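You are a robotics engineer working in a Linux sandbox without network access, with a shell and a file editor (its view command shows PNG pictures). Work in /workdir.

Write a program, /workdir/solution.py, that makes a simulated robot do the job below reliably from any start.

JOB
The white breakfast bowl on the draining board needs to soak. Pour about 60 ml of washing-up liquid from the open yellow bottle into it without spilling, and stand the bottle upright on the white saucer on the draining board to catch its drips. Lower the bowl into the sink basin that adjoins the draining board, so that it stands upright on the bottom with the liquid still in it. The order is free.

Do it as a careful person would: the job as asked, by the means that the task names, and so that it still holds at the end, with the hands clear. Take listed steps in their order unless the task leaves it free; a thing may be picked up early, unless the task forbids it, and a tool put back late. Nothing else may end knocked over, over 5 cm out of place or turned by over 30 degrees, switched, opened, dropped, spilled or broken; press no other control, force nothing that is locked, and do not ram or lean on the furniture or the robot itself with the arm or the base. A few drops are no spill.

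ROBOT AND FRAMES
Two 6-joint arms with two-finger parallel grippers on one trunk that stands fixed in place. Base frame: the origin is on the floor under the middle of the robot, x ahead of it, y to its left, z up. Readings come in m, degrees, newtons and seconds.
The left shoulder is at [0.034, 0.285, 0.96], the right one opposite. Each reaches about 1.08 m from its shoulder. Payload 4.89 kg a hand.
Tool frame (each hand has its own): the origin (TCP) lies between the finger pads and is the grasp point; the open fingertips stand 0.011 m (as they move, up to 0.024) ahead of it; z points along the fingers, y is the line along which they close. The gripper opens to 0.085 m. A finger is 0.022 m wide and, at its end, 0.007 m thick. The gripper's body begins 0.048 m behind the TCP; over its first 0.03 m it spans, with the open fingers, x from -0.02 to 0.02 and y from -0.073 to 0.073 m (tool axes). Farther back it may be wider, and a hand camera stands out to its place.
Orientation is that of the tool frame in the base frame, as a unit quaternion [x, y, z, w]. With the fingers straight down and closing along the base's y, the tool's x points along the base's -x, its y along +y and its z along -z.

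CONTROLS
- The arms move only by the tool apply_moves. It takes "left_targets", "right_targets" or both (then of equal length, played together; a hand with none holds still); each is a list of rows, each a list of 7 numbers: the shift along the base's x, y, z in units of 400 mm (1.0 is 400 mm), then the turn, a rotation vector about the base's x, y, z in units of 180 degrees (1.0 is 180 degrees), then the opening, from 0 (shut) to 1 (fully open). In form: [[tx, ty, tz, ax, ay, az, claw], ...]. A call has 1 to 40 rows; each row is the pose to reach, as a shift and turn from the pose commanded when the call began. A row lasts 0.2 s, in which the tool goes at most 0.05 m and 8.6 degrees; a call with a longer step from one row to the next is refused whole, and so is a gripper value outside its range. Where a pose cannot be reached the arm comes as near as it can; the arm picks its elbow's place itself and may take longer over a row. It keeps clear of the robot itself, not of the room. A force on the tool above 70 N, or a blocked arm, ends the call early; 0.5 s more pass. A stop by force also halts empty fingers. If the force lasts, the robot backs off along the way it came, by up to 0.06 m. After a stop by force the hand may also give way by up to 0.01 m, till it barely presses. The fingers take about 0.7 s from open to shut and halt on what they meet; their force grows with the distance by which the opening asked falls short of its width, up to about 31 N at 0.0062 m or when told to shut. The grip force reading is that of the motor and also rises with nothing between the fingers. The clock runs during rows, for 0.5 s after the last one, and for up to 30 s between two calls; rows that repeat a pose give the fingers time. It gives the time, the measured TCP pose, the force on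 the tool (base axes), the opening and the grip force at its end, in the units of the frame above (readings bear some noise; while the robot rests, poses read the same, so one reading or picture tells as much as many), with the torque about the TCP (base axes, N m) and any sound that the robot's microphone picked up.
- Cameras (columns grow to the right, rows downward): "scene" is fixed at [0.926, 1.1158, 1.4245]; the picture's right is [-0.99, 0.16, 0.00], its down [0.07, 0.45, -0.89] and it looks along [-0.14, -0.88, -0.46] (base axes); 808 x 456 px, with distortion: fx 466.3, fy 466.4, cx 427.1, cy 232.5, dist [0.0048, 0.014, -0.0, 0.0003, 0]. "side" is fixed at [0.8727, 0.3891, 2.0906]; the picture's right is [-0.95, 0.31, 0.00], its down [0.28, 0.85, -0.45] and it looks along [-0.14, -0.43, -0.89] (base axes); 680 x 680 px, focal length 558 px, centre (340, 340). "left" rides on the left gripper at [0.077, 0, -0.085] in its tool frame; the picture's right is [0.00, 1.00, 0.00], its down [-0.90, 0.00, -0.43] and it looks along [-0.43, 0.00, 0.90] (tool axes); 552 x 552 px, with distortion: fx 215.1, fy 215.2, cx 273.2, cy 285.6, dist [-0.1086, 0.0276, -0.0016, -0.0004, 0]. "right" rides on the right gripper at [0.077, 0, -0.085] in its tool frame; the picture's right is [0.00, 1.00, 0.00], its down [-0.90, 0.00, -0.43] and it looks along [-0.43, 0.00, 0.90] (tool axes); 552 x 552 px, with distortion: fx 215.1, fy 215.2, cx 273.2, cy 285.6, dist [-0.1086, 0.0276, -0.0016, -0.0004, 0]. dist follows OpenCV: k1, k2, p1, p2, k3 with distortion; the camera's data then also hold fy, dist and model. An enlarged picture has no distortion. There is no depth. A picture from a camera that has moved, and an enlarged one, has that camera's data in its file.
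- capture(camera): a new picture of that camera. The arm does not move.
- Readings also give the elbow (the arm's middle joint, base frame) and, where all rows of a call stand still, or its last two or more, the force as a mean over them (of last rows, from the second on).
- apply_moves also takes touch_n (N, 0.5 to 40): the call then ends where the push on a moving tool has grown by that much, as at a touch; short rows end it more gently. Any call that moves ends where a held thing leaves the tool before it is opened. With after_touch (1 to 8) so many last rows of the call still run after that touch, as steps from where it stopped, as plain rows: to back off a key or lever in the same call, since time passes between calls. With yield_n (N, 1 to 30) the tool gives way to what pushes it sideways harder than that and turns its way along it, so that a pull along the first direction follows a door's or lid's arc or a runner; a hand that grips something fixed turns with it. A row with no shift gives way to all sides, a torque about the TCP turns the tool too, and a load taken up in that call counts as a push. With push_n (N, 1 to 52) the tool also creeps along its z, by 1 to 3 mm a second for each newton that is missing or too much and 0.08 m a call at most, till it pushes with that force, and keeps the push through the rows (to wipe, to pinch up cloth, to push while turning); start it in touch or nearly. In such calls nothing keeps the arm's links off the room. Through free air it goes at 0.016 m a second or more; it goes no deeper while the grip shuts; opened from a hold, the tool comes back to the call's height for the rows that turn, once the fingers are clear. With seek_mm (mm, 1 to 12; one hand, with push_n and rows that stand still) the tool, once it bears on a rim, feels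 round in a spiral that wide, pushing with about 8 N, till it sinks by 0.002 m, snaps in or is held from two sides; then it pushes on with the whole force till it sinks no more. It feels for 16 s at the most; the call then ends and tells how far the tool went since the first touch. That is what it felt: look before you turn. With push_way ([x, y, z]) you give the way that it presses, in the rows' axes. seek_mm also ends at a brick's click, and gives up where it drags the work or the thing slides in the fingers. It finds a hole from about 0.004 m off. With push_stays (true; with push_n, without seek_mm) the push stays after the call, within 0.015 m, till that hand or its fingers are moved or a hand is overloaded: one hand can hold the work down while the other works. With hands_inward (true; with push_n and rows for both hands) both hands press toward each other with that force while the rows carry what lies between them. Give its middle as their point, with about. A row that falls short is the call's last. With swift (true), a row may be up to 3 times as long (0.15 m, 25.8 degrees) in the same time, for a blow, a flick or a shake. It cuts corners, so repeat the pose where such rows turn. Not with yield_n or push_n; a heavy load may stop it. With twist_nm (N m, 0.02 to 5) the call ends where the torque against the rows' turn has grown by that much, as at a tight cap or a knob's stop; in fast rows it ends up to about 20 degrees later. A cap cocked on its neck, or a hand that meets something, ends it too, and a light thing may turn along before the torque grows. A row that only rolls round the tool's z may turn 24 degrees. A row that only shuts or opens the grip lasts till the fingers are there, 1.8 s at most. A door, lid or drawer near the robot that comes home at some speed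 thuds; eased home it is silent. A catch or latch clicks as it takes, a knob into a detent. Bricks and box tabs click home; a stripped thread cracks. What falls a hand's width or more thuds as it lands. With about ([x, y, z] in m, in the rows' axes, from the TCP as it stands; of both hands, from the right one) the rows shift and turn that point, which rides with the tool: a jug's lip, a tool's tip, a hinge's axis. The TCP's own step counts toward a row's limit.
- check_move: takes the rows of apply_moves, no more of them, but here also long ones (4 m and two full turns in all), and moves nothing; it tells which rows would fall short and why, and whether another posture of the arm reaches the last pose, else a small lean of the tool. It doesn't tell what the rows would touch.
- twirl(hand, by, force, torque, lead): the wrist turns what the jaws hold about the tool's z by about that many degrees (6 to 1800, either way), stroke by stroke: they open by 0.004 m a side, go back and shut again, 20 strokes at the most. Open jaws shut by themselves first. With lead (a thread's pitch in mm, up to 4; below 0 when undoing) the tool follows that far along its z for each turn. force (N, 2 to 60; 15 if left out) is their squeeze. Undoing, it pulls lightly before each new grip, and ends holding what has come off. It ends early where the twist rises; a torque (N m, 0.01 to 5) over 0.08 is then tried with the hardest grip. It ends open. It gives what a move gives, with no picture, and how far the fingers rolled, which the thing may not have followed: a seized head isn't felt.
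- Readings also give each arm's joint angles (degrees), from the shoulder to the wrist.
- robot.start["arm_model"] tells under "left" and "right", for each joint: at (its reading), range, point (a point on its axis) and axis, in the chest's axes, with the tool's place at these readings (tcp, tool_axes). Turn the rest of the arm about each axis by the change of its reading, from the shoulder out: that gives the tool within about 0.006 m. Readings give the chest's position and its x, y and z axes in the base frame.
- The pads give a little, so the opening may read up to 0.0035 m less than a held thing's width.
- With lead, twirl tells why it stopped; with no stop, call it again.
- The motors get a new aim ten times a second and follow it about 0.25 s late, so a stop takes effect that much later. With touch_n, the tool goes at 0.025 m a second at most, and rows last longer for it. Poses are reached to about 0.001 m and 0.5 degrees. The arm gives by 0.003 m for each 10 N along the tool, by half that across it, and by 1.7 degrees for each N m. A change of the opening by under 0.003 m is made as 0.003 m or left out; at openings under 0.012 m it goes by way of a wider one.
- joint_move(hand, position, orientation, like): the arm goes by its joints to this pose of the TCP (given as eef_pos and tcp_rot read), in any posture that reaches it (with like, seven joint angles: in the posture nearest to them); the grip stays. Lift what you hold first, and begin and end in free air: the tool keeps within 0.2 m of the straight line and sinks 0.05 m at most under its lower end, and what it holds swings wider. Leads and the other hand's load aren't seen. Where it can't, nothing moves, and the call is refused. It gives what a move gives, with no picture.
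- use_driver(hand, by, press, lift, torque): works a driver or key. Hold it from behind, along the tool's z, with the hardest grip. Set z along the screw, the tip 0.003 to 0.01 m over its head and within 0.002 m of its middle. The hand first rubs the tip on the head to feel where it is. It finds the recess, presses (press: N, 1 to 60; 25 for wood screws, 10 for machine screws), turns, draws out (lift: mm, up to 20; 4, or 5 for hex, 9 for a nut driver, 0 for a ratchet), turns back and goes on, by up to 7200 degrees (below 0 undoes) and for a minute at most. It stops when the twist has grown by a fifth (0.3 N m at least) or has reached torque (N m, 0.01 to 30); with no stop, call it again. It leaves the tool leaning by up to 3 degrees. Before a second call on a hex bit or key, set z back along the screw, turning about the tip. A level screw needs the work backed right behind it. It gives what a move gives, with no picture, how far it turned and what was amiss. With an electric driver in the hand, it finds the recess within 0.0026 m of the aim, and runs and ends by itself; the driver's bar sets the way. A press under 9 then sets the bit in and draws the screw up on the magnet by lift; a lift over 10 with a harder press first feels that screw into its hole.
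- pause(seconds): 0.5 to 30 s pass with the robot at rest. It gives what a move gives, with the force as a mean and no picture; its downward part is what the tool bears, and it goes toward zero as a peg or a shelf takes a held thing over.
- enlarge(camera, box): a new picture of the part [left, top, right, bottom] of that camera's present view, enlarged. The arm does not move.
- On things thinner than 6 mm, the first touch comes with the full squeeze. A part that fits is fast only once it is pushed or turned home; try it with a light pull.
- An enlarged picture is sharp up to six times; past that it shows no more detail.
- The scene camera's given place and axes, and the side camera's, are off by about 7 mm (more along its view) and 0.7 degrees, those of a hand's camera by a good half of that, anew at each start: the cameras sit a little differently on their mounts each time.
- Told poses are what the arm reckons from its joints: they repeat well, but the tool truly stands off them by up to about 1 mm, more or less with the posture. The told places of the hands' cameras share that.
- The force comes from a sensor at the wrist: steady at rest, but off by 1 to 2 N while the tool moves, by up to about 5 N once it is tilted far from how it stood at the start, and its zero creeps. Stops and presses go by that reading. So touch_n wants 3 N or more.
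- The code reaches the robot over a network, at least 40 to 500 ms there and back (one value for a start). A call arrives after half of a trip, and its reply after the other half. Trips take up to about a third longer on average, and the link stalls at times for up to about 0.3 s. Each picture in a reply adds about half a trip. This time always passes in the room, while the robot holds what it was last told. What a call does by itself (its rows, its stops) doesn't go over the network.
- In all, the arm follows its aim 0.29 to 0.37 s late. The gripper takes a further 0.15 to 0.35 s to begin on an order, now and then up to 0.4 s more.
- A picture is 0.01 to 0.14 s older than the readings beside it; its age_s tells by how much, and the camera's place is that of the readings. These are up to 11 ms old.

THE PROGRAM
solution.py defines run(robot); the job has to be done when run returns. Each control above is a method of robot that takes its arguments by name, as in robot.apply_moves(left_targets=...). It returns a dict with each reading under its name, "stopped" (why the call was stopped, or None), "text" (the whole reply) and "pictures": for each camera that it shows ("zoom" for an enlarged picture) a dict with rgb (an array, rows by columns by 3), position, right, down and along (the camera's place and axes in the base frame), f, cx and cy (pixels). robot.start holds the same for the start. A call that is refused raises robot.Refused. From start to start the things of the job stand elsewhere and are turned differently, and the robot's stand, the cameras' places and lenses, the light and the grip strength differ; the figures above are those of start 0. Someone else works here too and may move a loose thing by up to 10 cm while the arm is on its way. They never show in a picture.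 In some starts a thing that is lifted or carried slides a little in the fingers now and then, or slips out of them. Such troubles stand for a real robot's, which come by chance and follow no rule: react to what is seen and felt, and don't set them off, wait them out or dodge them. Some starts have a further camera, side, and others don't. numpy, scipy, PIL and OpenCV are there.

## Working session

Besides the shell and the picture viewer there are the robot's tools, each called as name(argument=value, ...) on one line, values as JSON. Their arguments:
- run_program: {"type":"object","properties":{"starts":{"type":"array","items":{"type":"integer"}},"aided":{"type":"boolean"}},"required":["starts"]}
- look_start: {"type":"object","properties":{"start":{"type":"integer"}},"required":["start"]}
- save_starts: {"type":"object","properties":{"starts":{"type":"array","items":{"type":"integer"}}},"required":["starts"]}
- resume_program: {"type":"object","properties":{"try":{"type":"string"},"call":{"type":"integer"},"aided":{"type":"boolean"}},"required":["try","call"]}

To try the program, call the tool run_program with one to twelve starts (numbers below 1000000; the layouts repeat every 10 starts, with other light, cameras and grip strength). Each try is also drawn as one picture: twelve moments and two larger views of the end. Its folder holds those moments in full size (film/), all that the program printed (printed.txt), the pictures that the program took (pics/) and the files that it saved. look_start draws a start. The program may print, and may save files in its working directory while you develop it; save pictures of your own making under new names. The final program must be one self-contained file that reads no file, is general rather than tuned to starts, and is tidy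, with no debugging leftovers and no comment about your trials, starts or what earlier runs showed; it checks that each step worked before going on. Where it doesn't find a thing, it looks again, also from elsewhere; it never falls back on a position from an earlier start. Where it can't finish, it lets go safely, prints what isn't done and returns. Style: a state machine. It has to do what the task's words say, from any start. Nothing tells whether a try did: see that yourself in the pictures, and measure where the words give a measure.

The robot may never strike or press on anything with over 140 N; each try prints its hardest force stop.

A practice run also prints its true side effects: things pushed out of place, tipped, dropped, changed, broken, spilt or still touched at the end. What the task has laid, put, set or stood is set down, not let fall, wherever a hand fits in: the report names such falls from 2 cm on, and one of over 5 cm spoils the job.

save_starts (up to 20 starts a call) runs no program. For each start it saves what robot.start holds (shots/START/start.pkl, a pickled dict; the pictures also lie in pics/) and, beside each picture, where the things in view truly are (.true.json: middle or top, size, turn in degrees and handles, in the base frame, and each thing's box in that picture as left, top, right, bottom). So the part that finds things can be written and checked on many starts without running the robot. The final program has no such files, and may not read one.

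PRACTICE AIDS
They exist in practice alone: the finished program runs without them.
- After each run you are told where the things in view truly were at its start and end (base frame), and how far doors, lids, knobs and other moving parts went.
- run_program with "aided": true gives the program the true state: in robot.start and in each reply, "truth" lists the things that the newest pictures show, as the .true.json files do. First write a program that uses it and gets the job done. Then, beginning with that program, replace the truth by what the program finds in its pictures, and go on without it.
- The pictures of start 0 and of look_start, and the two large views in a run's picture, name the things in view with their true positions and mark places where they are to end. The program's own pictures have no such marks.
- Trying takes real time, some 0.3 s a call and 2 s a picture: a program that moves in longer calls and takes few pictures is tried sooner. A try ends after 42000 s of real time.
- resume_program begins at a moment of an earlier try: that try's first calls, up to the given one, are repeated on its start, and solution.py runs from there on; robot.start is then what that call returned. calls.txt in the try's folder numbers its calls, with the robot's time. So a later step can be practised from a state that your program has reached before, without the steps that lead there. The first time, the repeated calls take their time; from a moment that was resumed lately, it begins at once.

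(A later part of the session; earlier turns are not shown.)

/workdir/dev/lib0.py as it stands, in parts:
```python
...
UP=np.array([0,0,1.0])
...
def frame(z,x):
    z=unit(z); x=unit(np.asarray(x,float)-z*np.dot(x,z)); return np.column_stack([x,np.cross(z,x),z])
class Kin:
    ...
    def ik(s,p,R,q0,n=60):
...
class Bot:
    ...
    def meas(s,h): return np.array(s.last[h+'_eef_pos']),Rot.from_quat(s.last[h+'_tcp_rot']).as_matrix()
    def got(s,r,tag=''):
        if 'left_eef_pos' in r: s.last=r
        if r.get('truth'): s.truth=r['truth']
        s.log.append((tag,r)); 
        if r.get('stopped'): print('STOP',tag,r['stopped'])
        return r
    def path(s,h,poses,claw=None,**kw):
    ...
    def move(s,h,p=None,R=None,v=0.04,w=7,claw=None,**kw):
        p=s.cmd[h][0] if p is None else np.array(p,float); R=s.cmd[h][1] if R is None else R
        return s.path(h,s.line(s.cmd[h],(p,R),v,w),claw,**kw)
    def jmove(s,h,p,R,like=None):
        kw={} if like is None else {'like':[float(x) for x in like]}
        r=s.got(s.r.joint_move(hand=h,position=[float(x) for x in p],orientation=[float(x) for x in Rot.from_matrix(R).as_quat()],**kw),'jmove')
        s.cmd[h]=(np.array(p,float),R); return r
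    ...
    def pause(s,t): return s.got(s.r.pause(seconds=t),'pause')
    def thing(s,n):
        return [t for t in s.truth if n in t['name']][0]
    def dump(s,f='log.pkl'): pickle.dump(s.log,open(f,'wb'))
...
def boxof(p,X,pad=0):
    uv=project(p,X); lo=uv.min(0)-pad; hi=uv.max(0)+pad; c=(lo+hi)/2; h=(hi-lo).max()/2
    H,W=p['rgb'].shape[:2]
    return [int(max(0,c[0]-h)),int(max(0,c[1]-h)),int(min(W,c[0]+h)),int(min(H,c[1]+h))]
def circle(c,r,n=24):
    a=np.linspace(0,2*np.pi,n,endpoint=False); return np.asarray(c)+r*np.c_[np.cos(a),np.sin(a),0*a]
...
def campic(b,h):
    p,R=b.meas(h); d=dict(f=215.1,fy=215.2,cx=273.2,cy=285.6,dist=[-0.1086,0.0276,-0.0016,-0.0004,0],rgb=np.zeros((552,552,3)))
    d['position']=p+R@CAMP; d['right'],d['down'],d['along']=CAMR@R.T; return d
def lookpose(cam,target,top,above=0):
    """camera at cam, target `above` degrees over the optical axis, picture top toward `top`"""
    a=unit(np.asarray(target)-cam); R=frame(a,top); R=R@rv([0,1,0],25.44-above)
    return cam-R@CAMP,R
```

View /workdir/view/a.png

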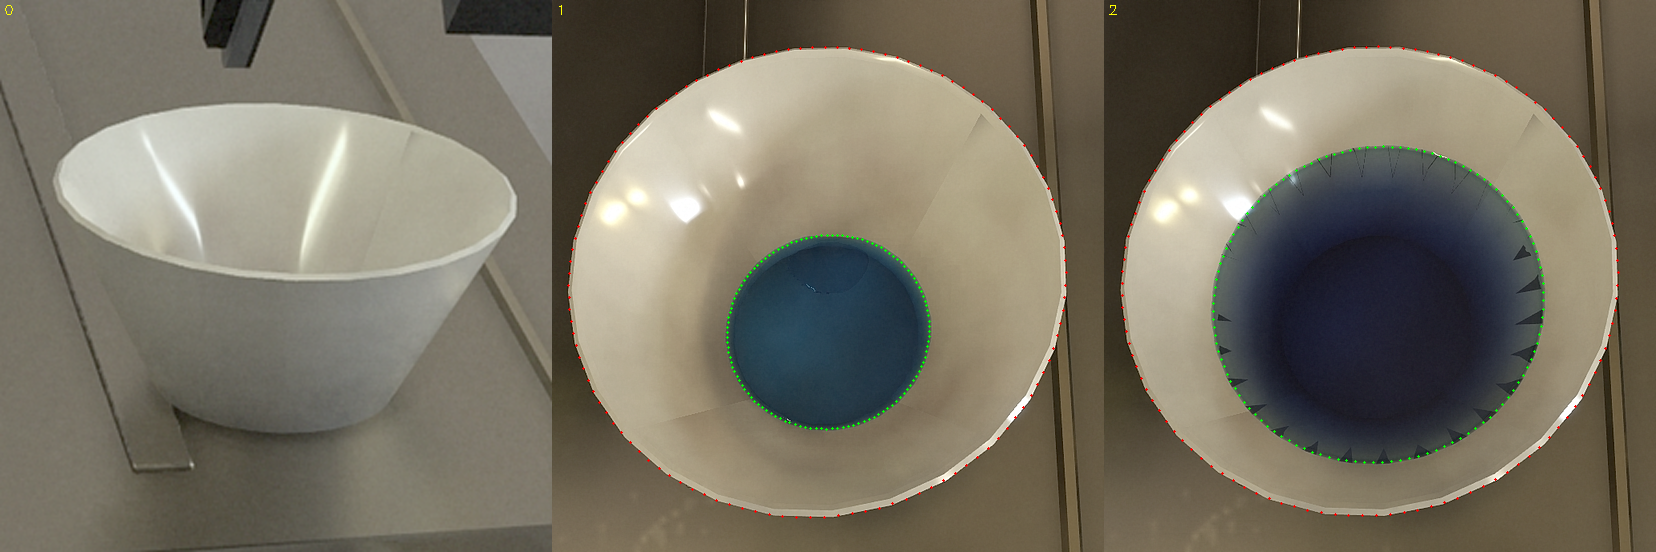

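```bash
cd /workdir
cat > dev/e5.py <<'E'
def run(robot):
    b=Bot(robot)
    KR=Kin(robot.start,'right'); KL=Kin(robot.start,'left')
    T0=time.time()
    def hd(a,pitch=0): a=np.radians(a); p=np.radians(pitch); return np.array([np.cos(a)*np.cos(p),np.sin(a)*np.cos(p),-np.sin(p)])
    def mv(h,p=None,R=None,**kw):
        r=b.move(h,p,R,**kw)
        e=np.linalg.norm(b.meas(h)[0]-b.cmd[h][0])
        if e>0.003: print('short',h,e,r['text'][:200])
        return r
    def cap(h,tag): b.pause(0.5); r=b.cap(h,tag); return r
    def th(n): return np.array(b.thing(n).get('centre',b.thing(n).get('top')))
    def zoom(h,c,r,tag): b.got(robot.enlarge(camera=h,box=boxof(campic(b,h),np.r_[circle(c,r)])),'zoom '+h+' '+tag)
    def F(h): return np.array(b.pause(1)[h+'_mean force'])
    try:
        b.log.append(('start',{k:v for k,v in robot.start.items() if k!='pictures'}))
        mv('right',[0.40,-0.42,1.25])
        R=frame(hd(10,25),UP); p=np.array([0.44,-0.42,1.24]); q,e=KR.ik(p,R,[-30,-20,0,120,-10,-57,0]); b.jmove('right',p,R,q)
        cap('right','survey')
        mv('left',*lookpose(np.array([0.72,0.50,1.26]),[0.86,0.30,0.88],[0,-1,0],15)); cap('left','basin')
        mv('left',*lookpose(np.array([0.70,0.16,1.34]),[0.85,-0.20,0.9],[0,-1,0.5],10)); cap('left','survey')
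        sink=th('sink bowl'); c=th('bottle'); sc=th('saucer'); bw=th('breakfast')
        zoom('left',sc,0.1,'saucer')
        a=np.degrees(np.arctan2(c[1]+0.42,c[0]-0.06)); R=frame(hd(a,-4),UP); g=np.array([c[0],c[1],1.03])
        mv('right',g-0.2*hd(a)+0.04*UP,R); cap('right','far'); 
        c2=th('bottle'); print('bottle moved',c2-c); g[:2]=c2[:2]
        mv('right',g-0.10*hd(a),R); cap('right','near')
        c3=th('bottle'); print('bottle moved',c3-c2,b.thing('bottle')); g[:2]=c3[:2]
        mv('right',g-0.10*hd(a),R); mv('right',g-0.004*hd(a),R,v=0.015); cap('right','around'); f0=F('right')
        r=mv('right',claw=0); print('grip',r['right_opening'],r['right_gripper_force'],b.thing('bottle'))
        mv('right',g+0.02*UP,v=0.008); f1=F('right'); print('lift',f1-f0,b.last['right_opening'],b.thing('bottle'))
        mv('right',g+0.10*UP,v=0.02); f2=F('right'); cap('right','held'); cap('left','held'); print('WEIGHT',f1-f0,f2-f0,b.thing('bottle'),b.meas('right')[0])
        bw=th('breakfast')
        mv('right',[bw[0],bw[1]-0.17,1.13],frame(hd(0,-4),UP),v=0.025)
        mv('left',*lookpose(bw+[-0.02,0.09,0.22],bw,[0,-1,0],10)); cap('left','watch'); zoom('left',th('breakfast')+0.03*UP,0.08,'bowl')
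        print('bowl moved',th('breakfast')-bw,b.thing('bottle'),b.meas('right')[0])
        sc=th('saucer'); a=np.degrees(np.arctan2(sc[1]+0.42,sc[0]-0.06)); R=frame(hd(a+7,-4),UP)
        mv('left',*lookpose(np.array([sc[0]-0.2,sc[1]+0.25,1.15]),sc+0.06*UP,[0,0,1],10)); cap('left','saucer')
        mv('right',[sc[0]-0.06*hd(a)[0],sc[1]-0.06*hd(a)[1],1.12],R,v=0.025); 
        s2=th('saucer'); print('saucer moved',s2-sc); sc=s2
        off=th('bottle')-b.meas('right')[0]; print('off',off)
        foot=np.array([sc[0],sc[1],0.889+0.149])-off
        mv('right',foot+0.02*UP,v=0.015); cap('left','over saucer'); f0=F('right')
        r=mv('right',foot-0.01*UP,v=0.003,touch_n=3); print('touch',r['stopped'],b.meas('right')[0]-foot,F('right')-f0,b.thing('bottle'))
        mv('right',claw=1); mv('right',b.cmd['right'][0]-0.12*hd(a+7),v=0.02); cap('right','placed'); cap('left','placed'); print('placed',b.thing('bottle'),b.thing('saucer'))
        mv('right',[0.55,-0.45,1.15],frame(hd(15,15),UP))
        bw=th('breakfast'); 
        def grasp(c,phi):
            o=hd(phi); z=-o*0.512-UP*0.859
            return c+o*0.0623+UP*0.025,frame(z,np.cross(UP,o))
        phi=np.degrees(np.arctan2(0.42-bw[1],0.06-bw[0])); p,R=grasp(bw,phi)
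        mv('left',p-0.10*R[:,2]+0.05*UP,R); cap('left','bowl far')
        bw2=th('breakfast'); print('bowl moved',bw2-bw); bw=bw2; p,R=grasp(bw,phi)
        mv('left',p-0.05*R[:,2],R,claw=0.45); cap('left','bowl near'); bw2=th('breakfast'); print('bowl moved',bw2-bw); bw=bw2; p,R=grasp(bw,phi); mv('left',p-0.05*R[:,2],R)
        mv('left',p,R,v=0.012); f0=F('left'); r=mv('left',claw=0); print('bowl grip',r['left_opening'],r['left_gripper_force'],F('left')-f0,b.thing('breakfast'))
        mv('left',p+0.06*UP,v=0.012); print('bowl lift',F('left')-f0,b.last['left_opening'],b.thing('breakfast'),bw); cap('left','bowl held'); cap('right','bowl held')
        goal=np.array([0.79,sink[1]-0.11,0.0]); P=[]
        for t in np.linspace(0,1,22)[1:]:
            c=bw+0.06*UP; c[:2]+=t*(goal-bw)[:2]; P.append(grasp(c,phi+t*(45-phi)))
        b.path('left',P); cap('left','over basin')
        goal[2]=0.592+0.03; mv('left',*grasp(goal,45),v=0.02); f0=F('left'); cap('left','in basin'); print('low',b.thing('breakfast'),goal,b.last['left_joint angles'])
        goal[2]=0.58; r=mv('left',*grasp(goal,45),v=0.003,touch_n=3); print('touch',r['stopped'],b.meas('left')[0],F('left')-f0,b.last['left_ft_torque'],b.thing('breakfast'))
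        mv('left',claw=0.4); p,R=b.cmd['left']; mv('left',p-0.04*R[:,2]+0.01*UP,v=0.01); print('released',b.thing('breakfast'))
        mv('left',[p[0],p[1]+0.03,1.0]); mv('left',claw=1); cap('left','end'); print('end',b.thing('breakfast'),'real',time.time()-T0)
    finally:
        b.dump()
E
cat dev/lib0.py dev/e5.py > solution.py
```

```text
(no output)
```

run_program(starts=[5,8], aided=true)

```text
start 5: the program crashed; ended at 2 s after 2 calls; force stops 0; side effects: none; picture: runs/007_start5/film.png
truly, at the start (base frame, m): washing-up liquid bottle middle [0.761, -0.262, 1.031], turned -53.0 degrees; breakfast bowl middle [0.683, -0.033, 0.912], turned -30.0 degrees; saucer middle [0.96, 0.036, 0.888], turned -125.0 degrees; right sink bowl top [0.885, 0.415, 0.56], turned -90.0 degrees
truly, at the end (base frame, m): washing-up liquid bottle middle [0.761, -0.262, 1.031], turned -53.0 degrees; breakfast bowl middle [0.683, -0.033, 0.912], turned -30.0 degrees; saucer middle [0.96, 0.036, 0.888], turned -125.0 degrees; right sink bowl top [0.885, 0.415, 0.56], turned -90.0 degrees
Traceback (most recent call last):
  File "solution.py", line 116, in run
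    R=frame(hd(10,25),UP); p=np.array([0.44,-0.42,1.24]); q,e=KR.ik(p,R,[-30,-20,0,120,-10,-57,0]); b.jmove('right',p,R,q)
                                                                                                    ~~~~~~~^^^^^^^^^^^^^^^
  File "solution.py", line 63, in jmove
    r=s.got(s.r.joint_move(hand=h,position=[float(x) for x in p],orientation=[float(x) for x in Rot.from_matrix(R).as_quat()],**kw),'jmove')
            ~~~~~~~~~~~~~~^^^^^^^^^^^^^^^^^^^^^^^^^^^^^^^^^^^^^^^^^^^^^^^^^^^^^^^^^^^^^^^^^^^^^^^^^^^^^^^^^^^^^^^^^^^^^^^^^^^^^^^^^
Refused: it found no way there; nothing moved

start 8: the program crashed; ended at 2 s after 2 calls; force stops 0; side effects: none; picture: runs/007_start8/film.png
truly, at the start (base frame, m): washing-up liquid bottle middle [0.697, -0.326, 1.03], turned -161.0 degrees; breakfast bowl middle [0.761, -0.09, 0.914], turned 80.0 degrees; saucer middle [1.064, -0.105, 0.89], turned -50.0 degrees; right sink bowl top [0.885, 0.365, 0.56], turned -90.0 degrees
truly, at the end (base frame, m): washing-up liquid bottle middle [0.697, -0.326, 1.03], turned -161.0 degrees; breakfast bowl middle [0.761, -0.09, 0.914], turned 80.0 degrees; saucer middle [1.064, -0.105, 0.89], turned -50.0 degrees; right sink bowl top [0.885, 0.365, 0.56], turned -90.0 degrees
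Traceback (most recent call last):
  File "solution.py", line 116, in run
    R=frame(hd(10,25),UP); p=np.array([0.44,-0.42,1.24]); q,e=KR.ik(p,R,[-30,-20,0,120,-10,-57,0]); b.jmove('right',p,R,q)
                                                                                                    ~~~~~~~^^^^^^^^^^^^^^^
  File "solution.py", line 63, in jmove
    r=s.got(s.r.joint_move(hand=h,position=[float(x) for x in p],orientation=[float(x) for x in Rot.from_matrix(R).as_quat()],**kw),'jmove')
            ~~~~~~~~~~~~~~^^^^^^^^^^^^^^^^^^^^^^^^^^^^^^^^^^^^^^^^^^^^^^^^^^^^^^^^^^^^^^^^^^^^^^^^^^^^^^^^^^^^^^^^^^^^^^^^^^^^^^^^^
Refused: it found no way there; nothing moved
```

```bash
cd /workdir && ls -la . src dev runs && cat src/10_geometry.py
```

```text
.:
total 52
drwxr-xr-x  9 agent agent  4096 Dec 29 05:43 .
drwxr-xr-x 22 root  root   4096 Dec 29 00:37 ..
drwxr-xr-x  2 agent agent  4096 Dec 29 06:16 dev
drwxr-xr-x  2 agent agent  4096 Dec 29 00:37 pics
drwxr-xr-x  8 agent agent  4096 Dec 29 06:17 runs
drwxr-xr-x 42 agent agent  4096 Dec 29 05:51 shots
-rw-r--r--  1 agent agent 10817 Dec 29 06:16 solution.py
drwxr-xr-x  2 agent agent  4096 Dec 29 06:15 src
drwxr-xr-x  3 agent agent  4096 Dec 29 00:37 start0
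drwxr-xr-x  2 agent agent  4096 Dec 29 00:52 view

dev:
total 80
drwxr-xr-x 2 agent agent 4096 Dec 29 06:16 .
drwxr-xr-x 9 agent agent 4096 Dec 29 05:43 ..
-rw-r--r-- 1 agent agent 1510 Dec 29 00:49 e1.py
-rw-r--r-- 1 agent agent 1793 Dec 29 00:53 e2.py
-rw-r--r-- 1 agent agent  970 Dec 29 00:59 e3.py
-rw-r--r-- 1 agent agent 3389 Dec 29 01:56 e4.py
-rw-r--r-- 1 agent agent 5231 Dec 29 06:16 e5.py
-rw-r--r-- 1 agent agent 4105 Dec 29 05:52 fing.pkl
-rw-r--r-- 1 agent agent 5586 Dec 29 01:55 lib0.py
-rw-r--r-- 1 agent agent  829 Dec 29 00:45 montage.py
-rw-r--r-- 1 agent agent 1405 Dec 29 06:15 pre.py
-rw-r--r-- 1 agent agent 2533 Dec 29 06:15 t_bowl.py
-rw-r--r-- 1 agent agent 4331 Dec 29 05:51 t_fing.py
-rw-r--r-- 1 agent agent  703 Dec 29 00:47 t_kin.py
-rw-r--r-- 1 agent agent 1121 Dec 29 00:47 t_shelf.py
-rw-r--r-- 1 agent agent 1822 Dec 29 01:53 t_sink.py

runs:
total 32
drwxr-xr-x 8 agent agent 4096 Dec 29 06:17 .
drwxr-xr-x 9 agent agent 4096 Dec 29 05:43 ..
drwxr-xr-x 4 agent agent 4096 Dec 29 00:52 002_start0
drwxr-xr-x 4 agent agent 4096 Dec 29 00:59 003_start0
drwxr-xr-x 4 agent agent 4096 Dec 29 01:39 004_start0
drwxr-xr-x 4 agent agent 4096 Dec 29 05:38 005_start0
drwxr-xr-x 4 agent agent 4096 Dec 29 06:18 007_start5
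drwxr-xr-x 4 agent agent 4096 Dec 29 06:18 007_start8

src:
total 24
drwxr-xr-x 2 agent agent 4096 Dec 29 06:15 .
drwxr-xr-x 9 agent agent 4096 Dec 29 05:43 ..
-rw-r--r-- 1 agent agent 2406 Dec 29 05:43 10_geometry.py
-rw-r--r-- 1 agent agent 9087 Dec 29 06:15 20_views.py
# ---------------------------------------------------------------- geometry

UP = np.array([0.0, 0.0, 1.0])


def unit(v):
    v = np.asarray(v, float)
    return v / np.linalg.norm(v, axis=-1, keepdims=True)


def level(v):
    """The horizontal part of v, as a unit vector."""
    return unit([v[0], v[1], 0.0])


def heading(degrees):
    return np.array([np.cos(np.radians(degrees)), np.sin(np.radians(degrees)), 0.0])


def turn(axis, degrees):
    return Rotation.from_rotvec(unit(axis) * np.radians(degrees)).as_matrix()


def angle_between(a, b):
    return float(np.degrees(np.arccos(np.clip(unit(a) @ unit(b), -1, 1))))


def axes_from(z, x):
    """Rotation matrix with the given z axis, its x axis as near to x as can be."""
    z = unit(z)
    x = unit(np.asarray(x, float) - z * np.dot(x, z))
    return np.column_stack([x, np.cross(z, x), z])


@dataclass
class Pose:
    p: np.ndarray
    R: np.ndarray

    def __matmul__(self, other):
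        return Pose(self.p + self.R @ other.p, self.R @ other.R)

    def inverse(self):
        return Pose(-self.R.T @ self.p, self.R.T)

    def carry(self, points):
        return np.asarray(points, float) @ self.R.T + self.p

    def shifted(self, by):
        return Pose(self.p + np.asarray(by, float), self.R)

    def nudged(self, d):
        """Shifted by d[:3] and turned by the rotation vector d[3:], both in its own axes."""
        return self @ Pose(np.asarray(d[:3]), Rotation.from_rotvec(d[3:6]).as_matrix())

    def toward(self, other, share):
        spin = Rotation.from_matrix(other.R @ self.R.T).as_rotvec()
        return Pose(self.p + share * (other.p - self.p), Rotation.from_rotvec(share * spin).as_matrix() @ self.R)

    def gap(self, other):
        """Distance (m) and angle (degrees) to another pose."""
        spin = Rotation.from_matrix(other.R @ self.R.T).magnitude()
        return float(np.linalg.norm(other.p - self.p)), float(np.degrees(spin))

    @property
    def axis(self):
        return self.R[:, 2]


def standing_at(point):
    return Pose(np.asarray(point, float), np.eye(3))


def ring(radius, height=0.0, count=72):
    """Points on a level circle round the origin, and their outward directions."""
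    a = np.linspace(0, 2 * np.pi, count, endpoint=False)
    outward = np.column_stack([np.cos(a), np.sin(a), np.zeros(count)])
    return outward * np.reshape(radius, (-1, 1)) + height * UP, outward
```

```bash
cd /workdir && cat src/20_views.py
```

```text
# ---------------------------------------------------------------- pictures

class View:
    """A picture together with the place and lens of its camera."""

    def __init__(self, picture, tool=None, mount=None):
        self.rgb = np.asarray(picture["rgb"], np.float32)
        self.focal = np.array([picture["f"], picture.get("fy", picture["f"])], float)
        self.centre = np.array([picture["cx"], picture["cy"]], float) - 0.5
        self.lens = np.array(picture.get("dist", np.zeros(5)), float)
        self.eye = Pose(np.array(picture["position"], float),
                        np.column_stack([picture["right"], picture["down"], picture["along"]]).astype(float))
        self.tool = tool
        if mount is not None:
            self.eye = tool @ mount @ tool.inverse() @ self.eye
        self._maps = {}

    def project(self, points):
        local = (np.asarray(points, float) - self.eye.p) @ self.eye.R
        depth = local[..., 2]
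        x, y = (np.clip(local[..., i] / np.maximum(depth, 1e-3), -4, 4) for i in (0, 1))
        k1, k2, p1, p2, k3 = self.lens
        r2 = x * x + y * y
        gain = 1 + r2 * (k1 + r2 * (k2 + r2 * k3))
        pixels = np.stack([x * gain + 2 * p1 * x * y + p2 * (r2 + 2 * x * x),
                           y * gain + p1 * (r2 + 2 * y * y) + 2 * p2 * x * y], -1) * self.focal + self.centre
        return np.where(depth[..., None] > 1e-3, pixels, -1e3)

    def shows(self, points):
        """Which points lie inside the picture and not behind the camera's own gripper."""
        points = np.asarray(points, float)
        pixels = self.project(points)
        seen = np.all((pixels > 2) & (pixels < np.array(self.rgb.shape[1::-1]) - 3), -1)
        if self.tool is not None:
            into_tool = self.tool.inverse()
            eye, local = into_tool.carry(self.eye.p), into_tool.carry(points)
            for height in (0.019, 0.0, -0.012):
                share = (eye[0] - height) / np.maximum(eye[0] - local[..., 0], 1e-6)
                hit = eye + share[..., None] * (local - eye)
                across, ahead = np.abs(hit[..., 1]), hit[..., 2]
                gripper = (ahead < -0.045) | ((across > 0.039) & (across < 0.058 - 0.8 * ahead) & (ahead < 0.015))
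                gripper |= (ahead < -0.028) & (across > 0.03) & (across < 0.09)
                seen &= ~(gripper & (share < 1))
        return seen

    def pixel_size(self, point):
        """Metres to a pixel at that point."""
        return float(np.linalg.norm(point - self.eye.p) / self.focal[0])

    def map(self, feature):
        if feature not in self._maps:
            self._maps[feature] = feature(cv2.GaussianBlur(self.rgb, (0, 0), 0.7) + 6).astype(np.float32)
        return self._maps[feature]

    def sample(self, feature, pixels):
        image = self.map(feature)
        flat = np.asarray(pixels).reshape(-1, 2)
        return map_coordinates(image, flat[:, ::-1].T, order=1, mode="nearest").reshape(pixels.shape[:-1])

    def at(self, feature, points):
        return self.sample(feature, self.project(points))


def brightness(rgb):
    return np.log(rgb.mean(-1))


def whiteness(rgb):
    return np.log(rgb.min(-1))


def yellowness(rgb):
    red, green, blue = np.moveaxis(np.log(rgb), -1, 0)
    return green - blue - 2.0 * np.maximum(red - green, -0.05)


def greenness(rgb):
    red, green, blue = np.moveaxis(np.log(rgb), -1, 0)
    return green - red


def blueness(rgb):
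    red, green, blue = np.moveaxis(np.log(rgb), -1, 0)
    return blue - red


def dark_spots(rgb):
    shade = brightness(rgb)
    return cv2.GaussianBlur(shade, (0, 0), 6) - cv2.GaussianBlur(shade, (0, 0), 2.5)


def softened(residuals):
    """Residuals whose squares grow only slowly for outliers."""
    return np.sign(residuals) * np.sqrt(np.log1p(residuals * residuals))


def trace_edges(view, feature, points, outward, reach, least):
    """Near each outline point, the place where the feature falls most steeply on the way out.

    Gives the pixels found, the picture's normals there, and which of them are clear edges."""
    pixels = view.project(points)
    sideways = unit(np.cross(points - view.eye.p, outward))
    tangent = unit(view.project(points + 1e-4 * sideways) - pixels + 1e-12)
    normal = tangent[:, ::-1] * [1, -1]
    normal *= np.sign(np.sum((view.project(points + 1e-4 * outward) - pixels) * normal, 1))[:, None]
    half = max(2.5, reach / view.pixel_size(points.mean(0)))
    steps = np.arange(-half - 1.5, half + 1.51, 0.5)
    profile = sum(view.sample(feature, (pixels + along * tangent)[:, None] + steps[:, None] * normal[:, None])
                  for along in (-1, 0, 1)) / 3
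    fall = profile[:, :-4] - profile[:, 4:]
    best = 1 + np.argmax(fall[:, 1:-1] * (1 - 0.4 * (steps[3:-3] / half) ** 2), 1)
    before, peak, after = (fall[np.arange(len(best)), best + k] for k in (-1, 0, 1))
    fine = np.clip(0.25 * (before - after) / np.minimum(before - 2 * peak + after, -1e-6), -0.5, 0.5)
    found = pixels + (steps[best + 2] + fine)[:, None] * normal
    return found, normal, (peak > least) & view.shows(points)


@dataclass
class Fit:
    pose: Pose
    support: float  # the share of the visible outline that lies on edges
    visible: float  # the share of the outline that the best view shows


def fit_outline(views, outline, guess, leeway, feature, least, reaches):
    """Move a pose from its guess till the outline that it casts lies on the pictures' edges.

    outline(pose, view) gives points and outward directions; leeway is the pose's expected error in its own axes."""
    leeway = np.asarray(leeway, float)
    change = np.zeros(6)
    for reach in reaches:
        pose = guess.nudged(change * leeway)
        traced = [trace_edges(view, feature, *outline(pose, view), reach, least) for view in views]
        slack = [max(0.6, 0.2 * reach / view.pixel_size(pose.p)) for view in views]

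        def misses(scaled):
            trial = guess.nudged(scaled * leeway)
            return [np.sum((view.project(outline(trial, view)[0]) - found) * normal, 1)[clear] / width
                    for view, (found, normal, clear), width in zip(views, traced, slack)]

        change = least_squares(lambda s: np.concatenate([softened(np.concatenate(misses(s))), s]),
                               change, max_nfev=12, xtol=1e-3, ftol=1e-3, diff_step=1e-4).x
    pose = guess.nudged(change * leeway)
    shown = [view.shows(outline(pose, view)[0]) for view in views]
    on_edges = sum(np.sum(np.abs(miss) < 2) for miss in misses(change))
    return Fit(pose, float(on_edges / max(1, np.sum(shown))), float(np.mean(shown, 1).max()))


def pad_outline():
    """The edges of the light side faces of the open pads, in the tool frame."""
    points, outward = [], []
    for side in (-1, 1):
        for z in np.linspace(-0.023, 0.004, 10):
            points += [[0.011, side * 0.0441, z], [0.011, side * 0.0496, z]]
            outward += [[0, -side, 0], [0, side, 0]]
        for y in (0.0457, 0.0468, 0.048):
            points.append([0.011, side * y, -0.0266])
            outward.append([0, 0, -1])
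    return np.array(points), np.array(outward, float)


def calibrate_mount(picture, tool):
    """How a hand camera truly sits, from where the open gripper's pads and link holes show in its picture.

    Gives the correction in the tool frame, or None where the fingers are not recognised."""
    view = View(picture)
    told = view.eye = tool.inverse() @ view.eye
    pads, outward = pad_outline()
    steps = np.arange(-0.016, 0.0161, 0.001)
    shifts = np.stack(np.meshgrid(steps, steps, steps), -1).reshape(-1, 1, 3)
    score = np.clip(view.at(dark_spots, LINK_HOLES - shifts) / 0.12, -1, 1).mean(1)
    shifts = shifts[np.argsort(-score)[:1500]]
    stripes = view.at(brightness, pads - 0.0015 * outward - shifts) - view.at(brightness, pads + 0.0015 * outward - shifts)
    score = np.sort(score)[::-1][:1500] + np.clip(stripes / 0.3, -1, 1).mean(1)
    if score.max() < 1.1:
        return None
    leeway = np.array([0.0025, 0.0025, 0.005, 0.004, 0.004, 0.004])
    change = np.concatenate([shifts[score.argmax(), 0] @ told.R, np.zeros(3)]) / leeway
    window = np.stack(np.meshgrid(np.arange(-7, 8), np.arange(-7, 8)), -1).reshape(-1, 2)
    for _ in range(2):
        view.eye = told.nudged(change * leeway)
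        around = view.project(LINK_HOLES)[:, None] + window
        darkness = view.sample(dark_spots, around)
        darkness = np.maximum(darkness - 0.5 * darkness.max(1, keepdims=True), 1e-9)
        holes = np.sum(around * darkness[..., None], 1) / darkness.sum(1, keepdims=True)
        found, normal, clear = trace_edges(view, brightness, pads, outward, 0.0015, 0.08)

        def misses(scaled):
            view.eye = told.nudged(scaled * leeway)
            edges = np.sum((view.project(pads) - found) * normal, 1)[clear]
            return np.concatenate([softened(np.r_[(view.project(LINK_HOLES) - holes).ravel(), edges] / 0.7), scaled])

        change = least_squares(misses, change, diff_step=1e-4).x
    return told.nudged(change * leeway) @ told.inverse()
```

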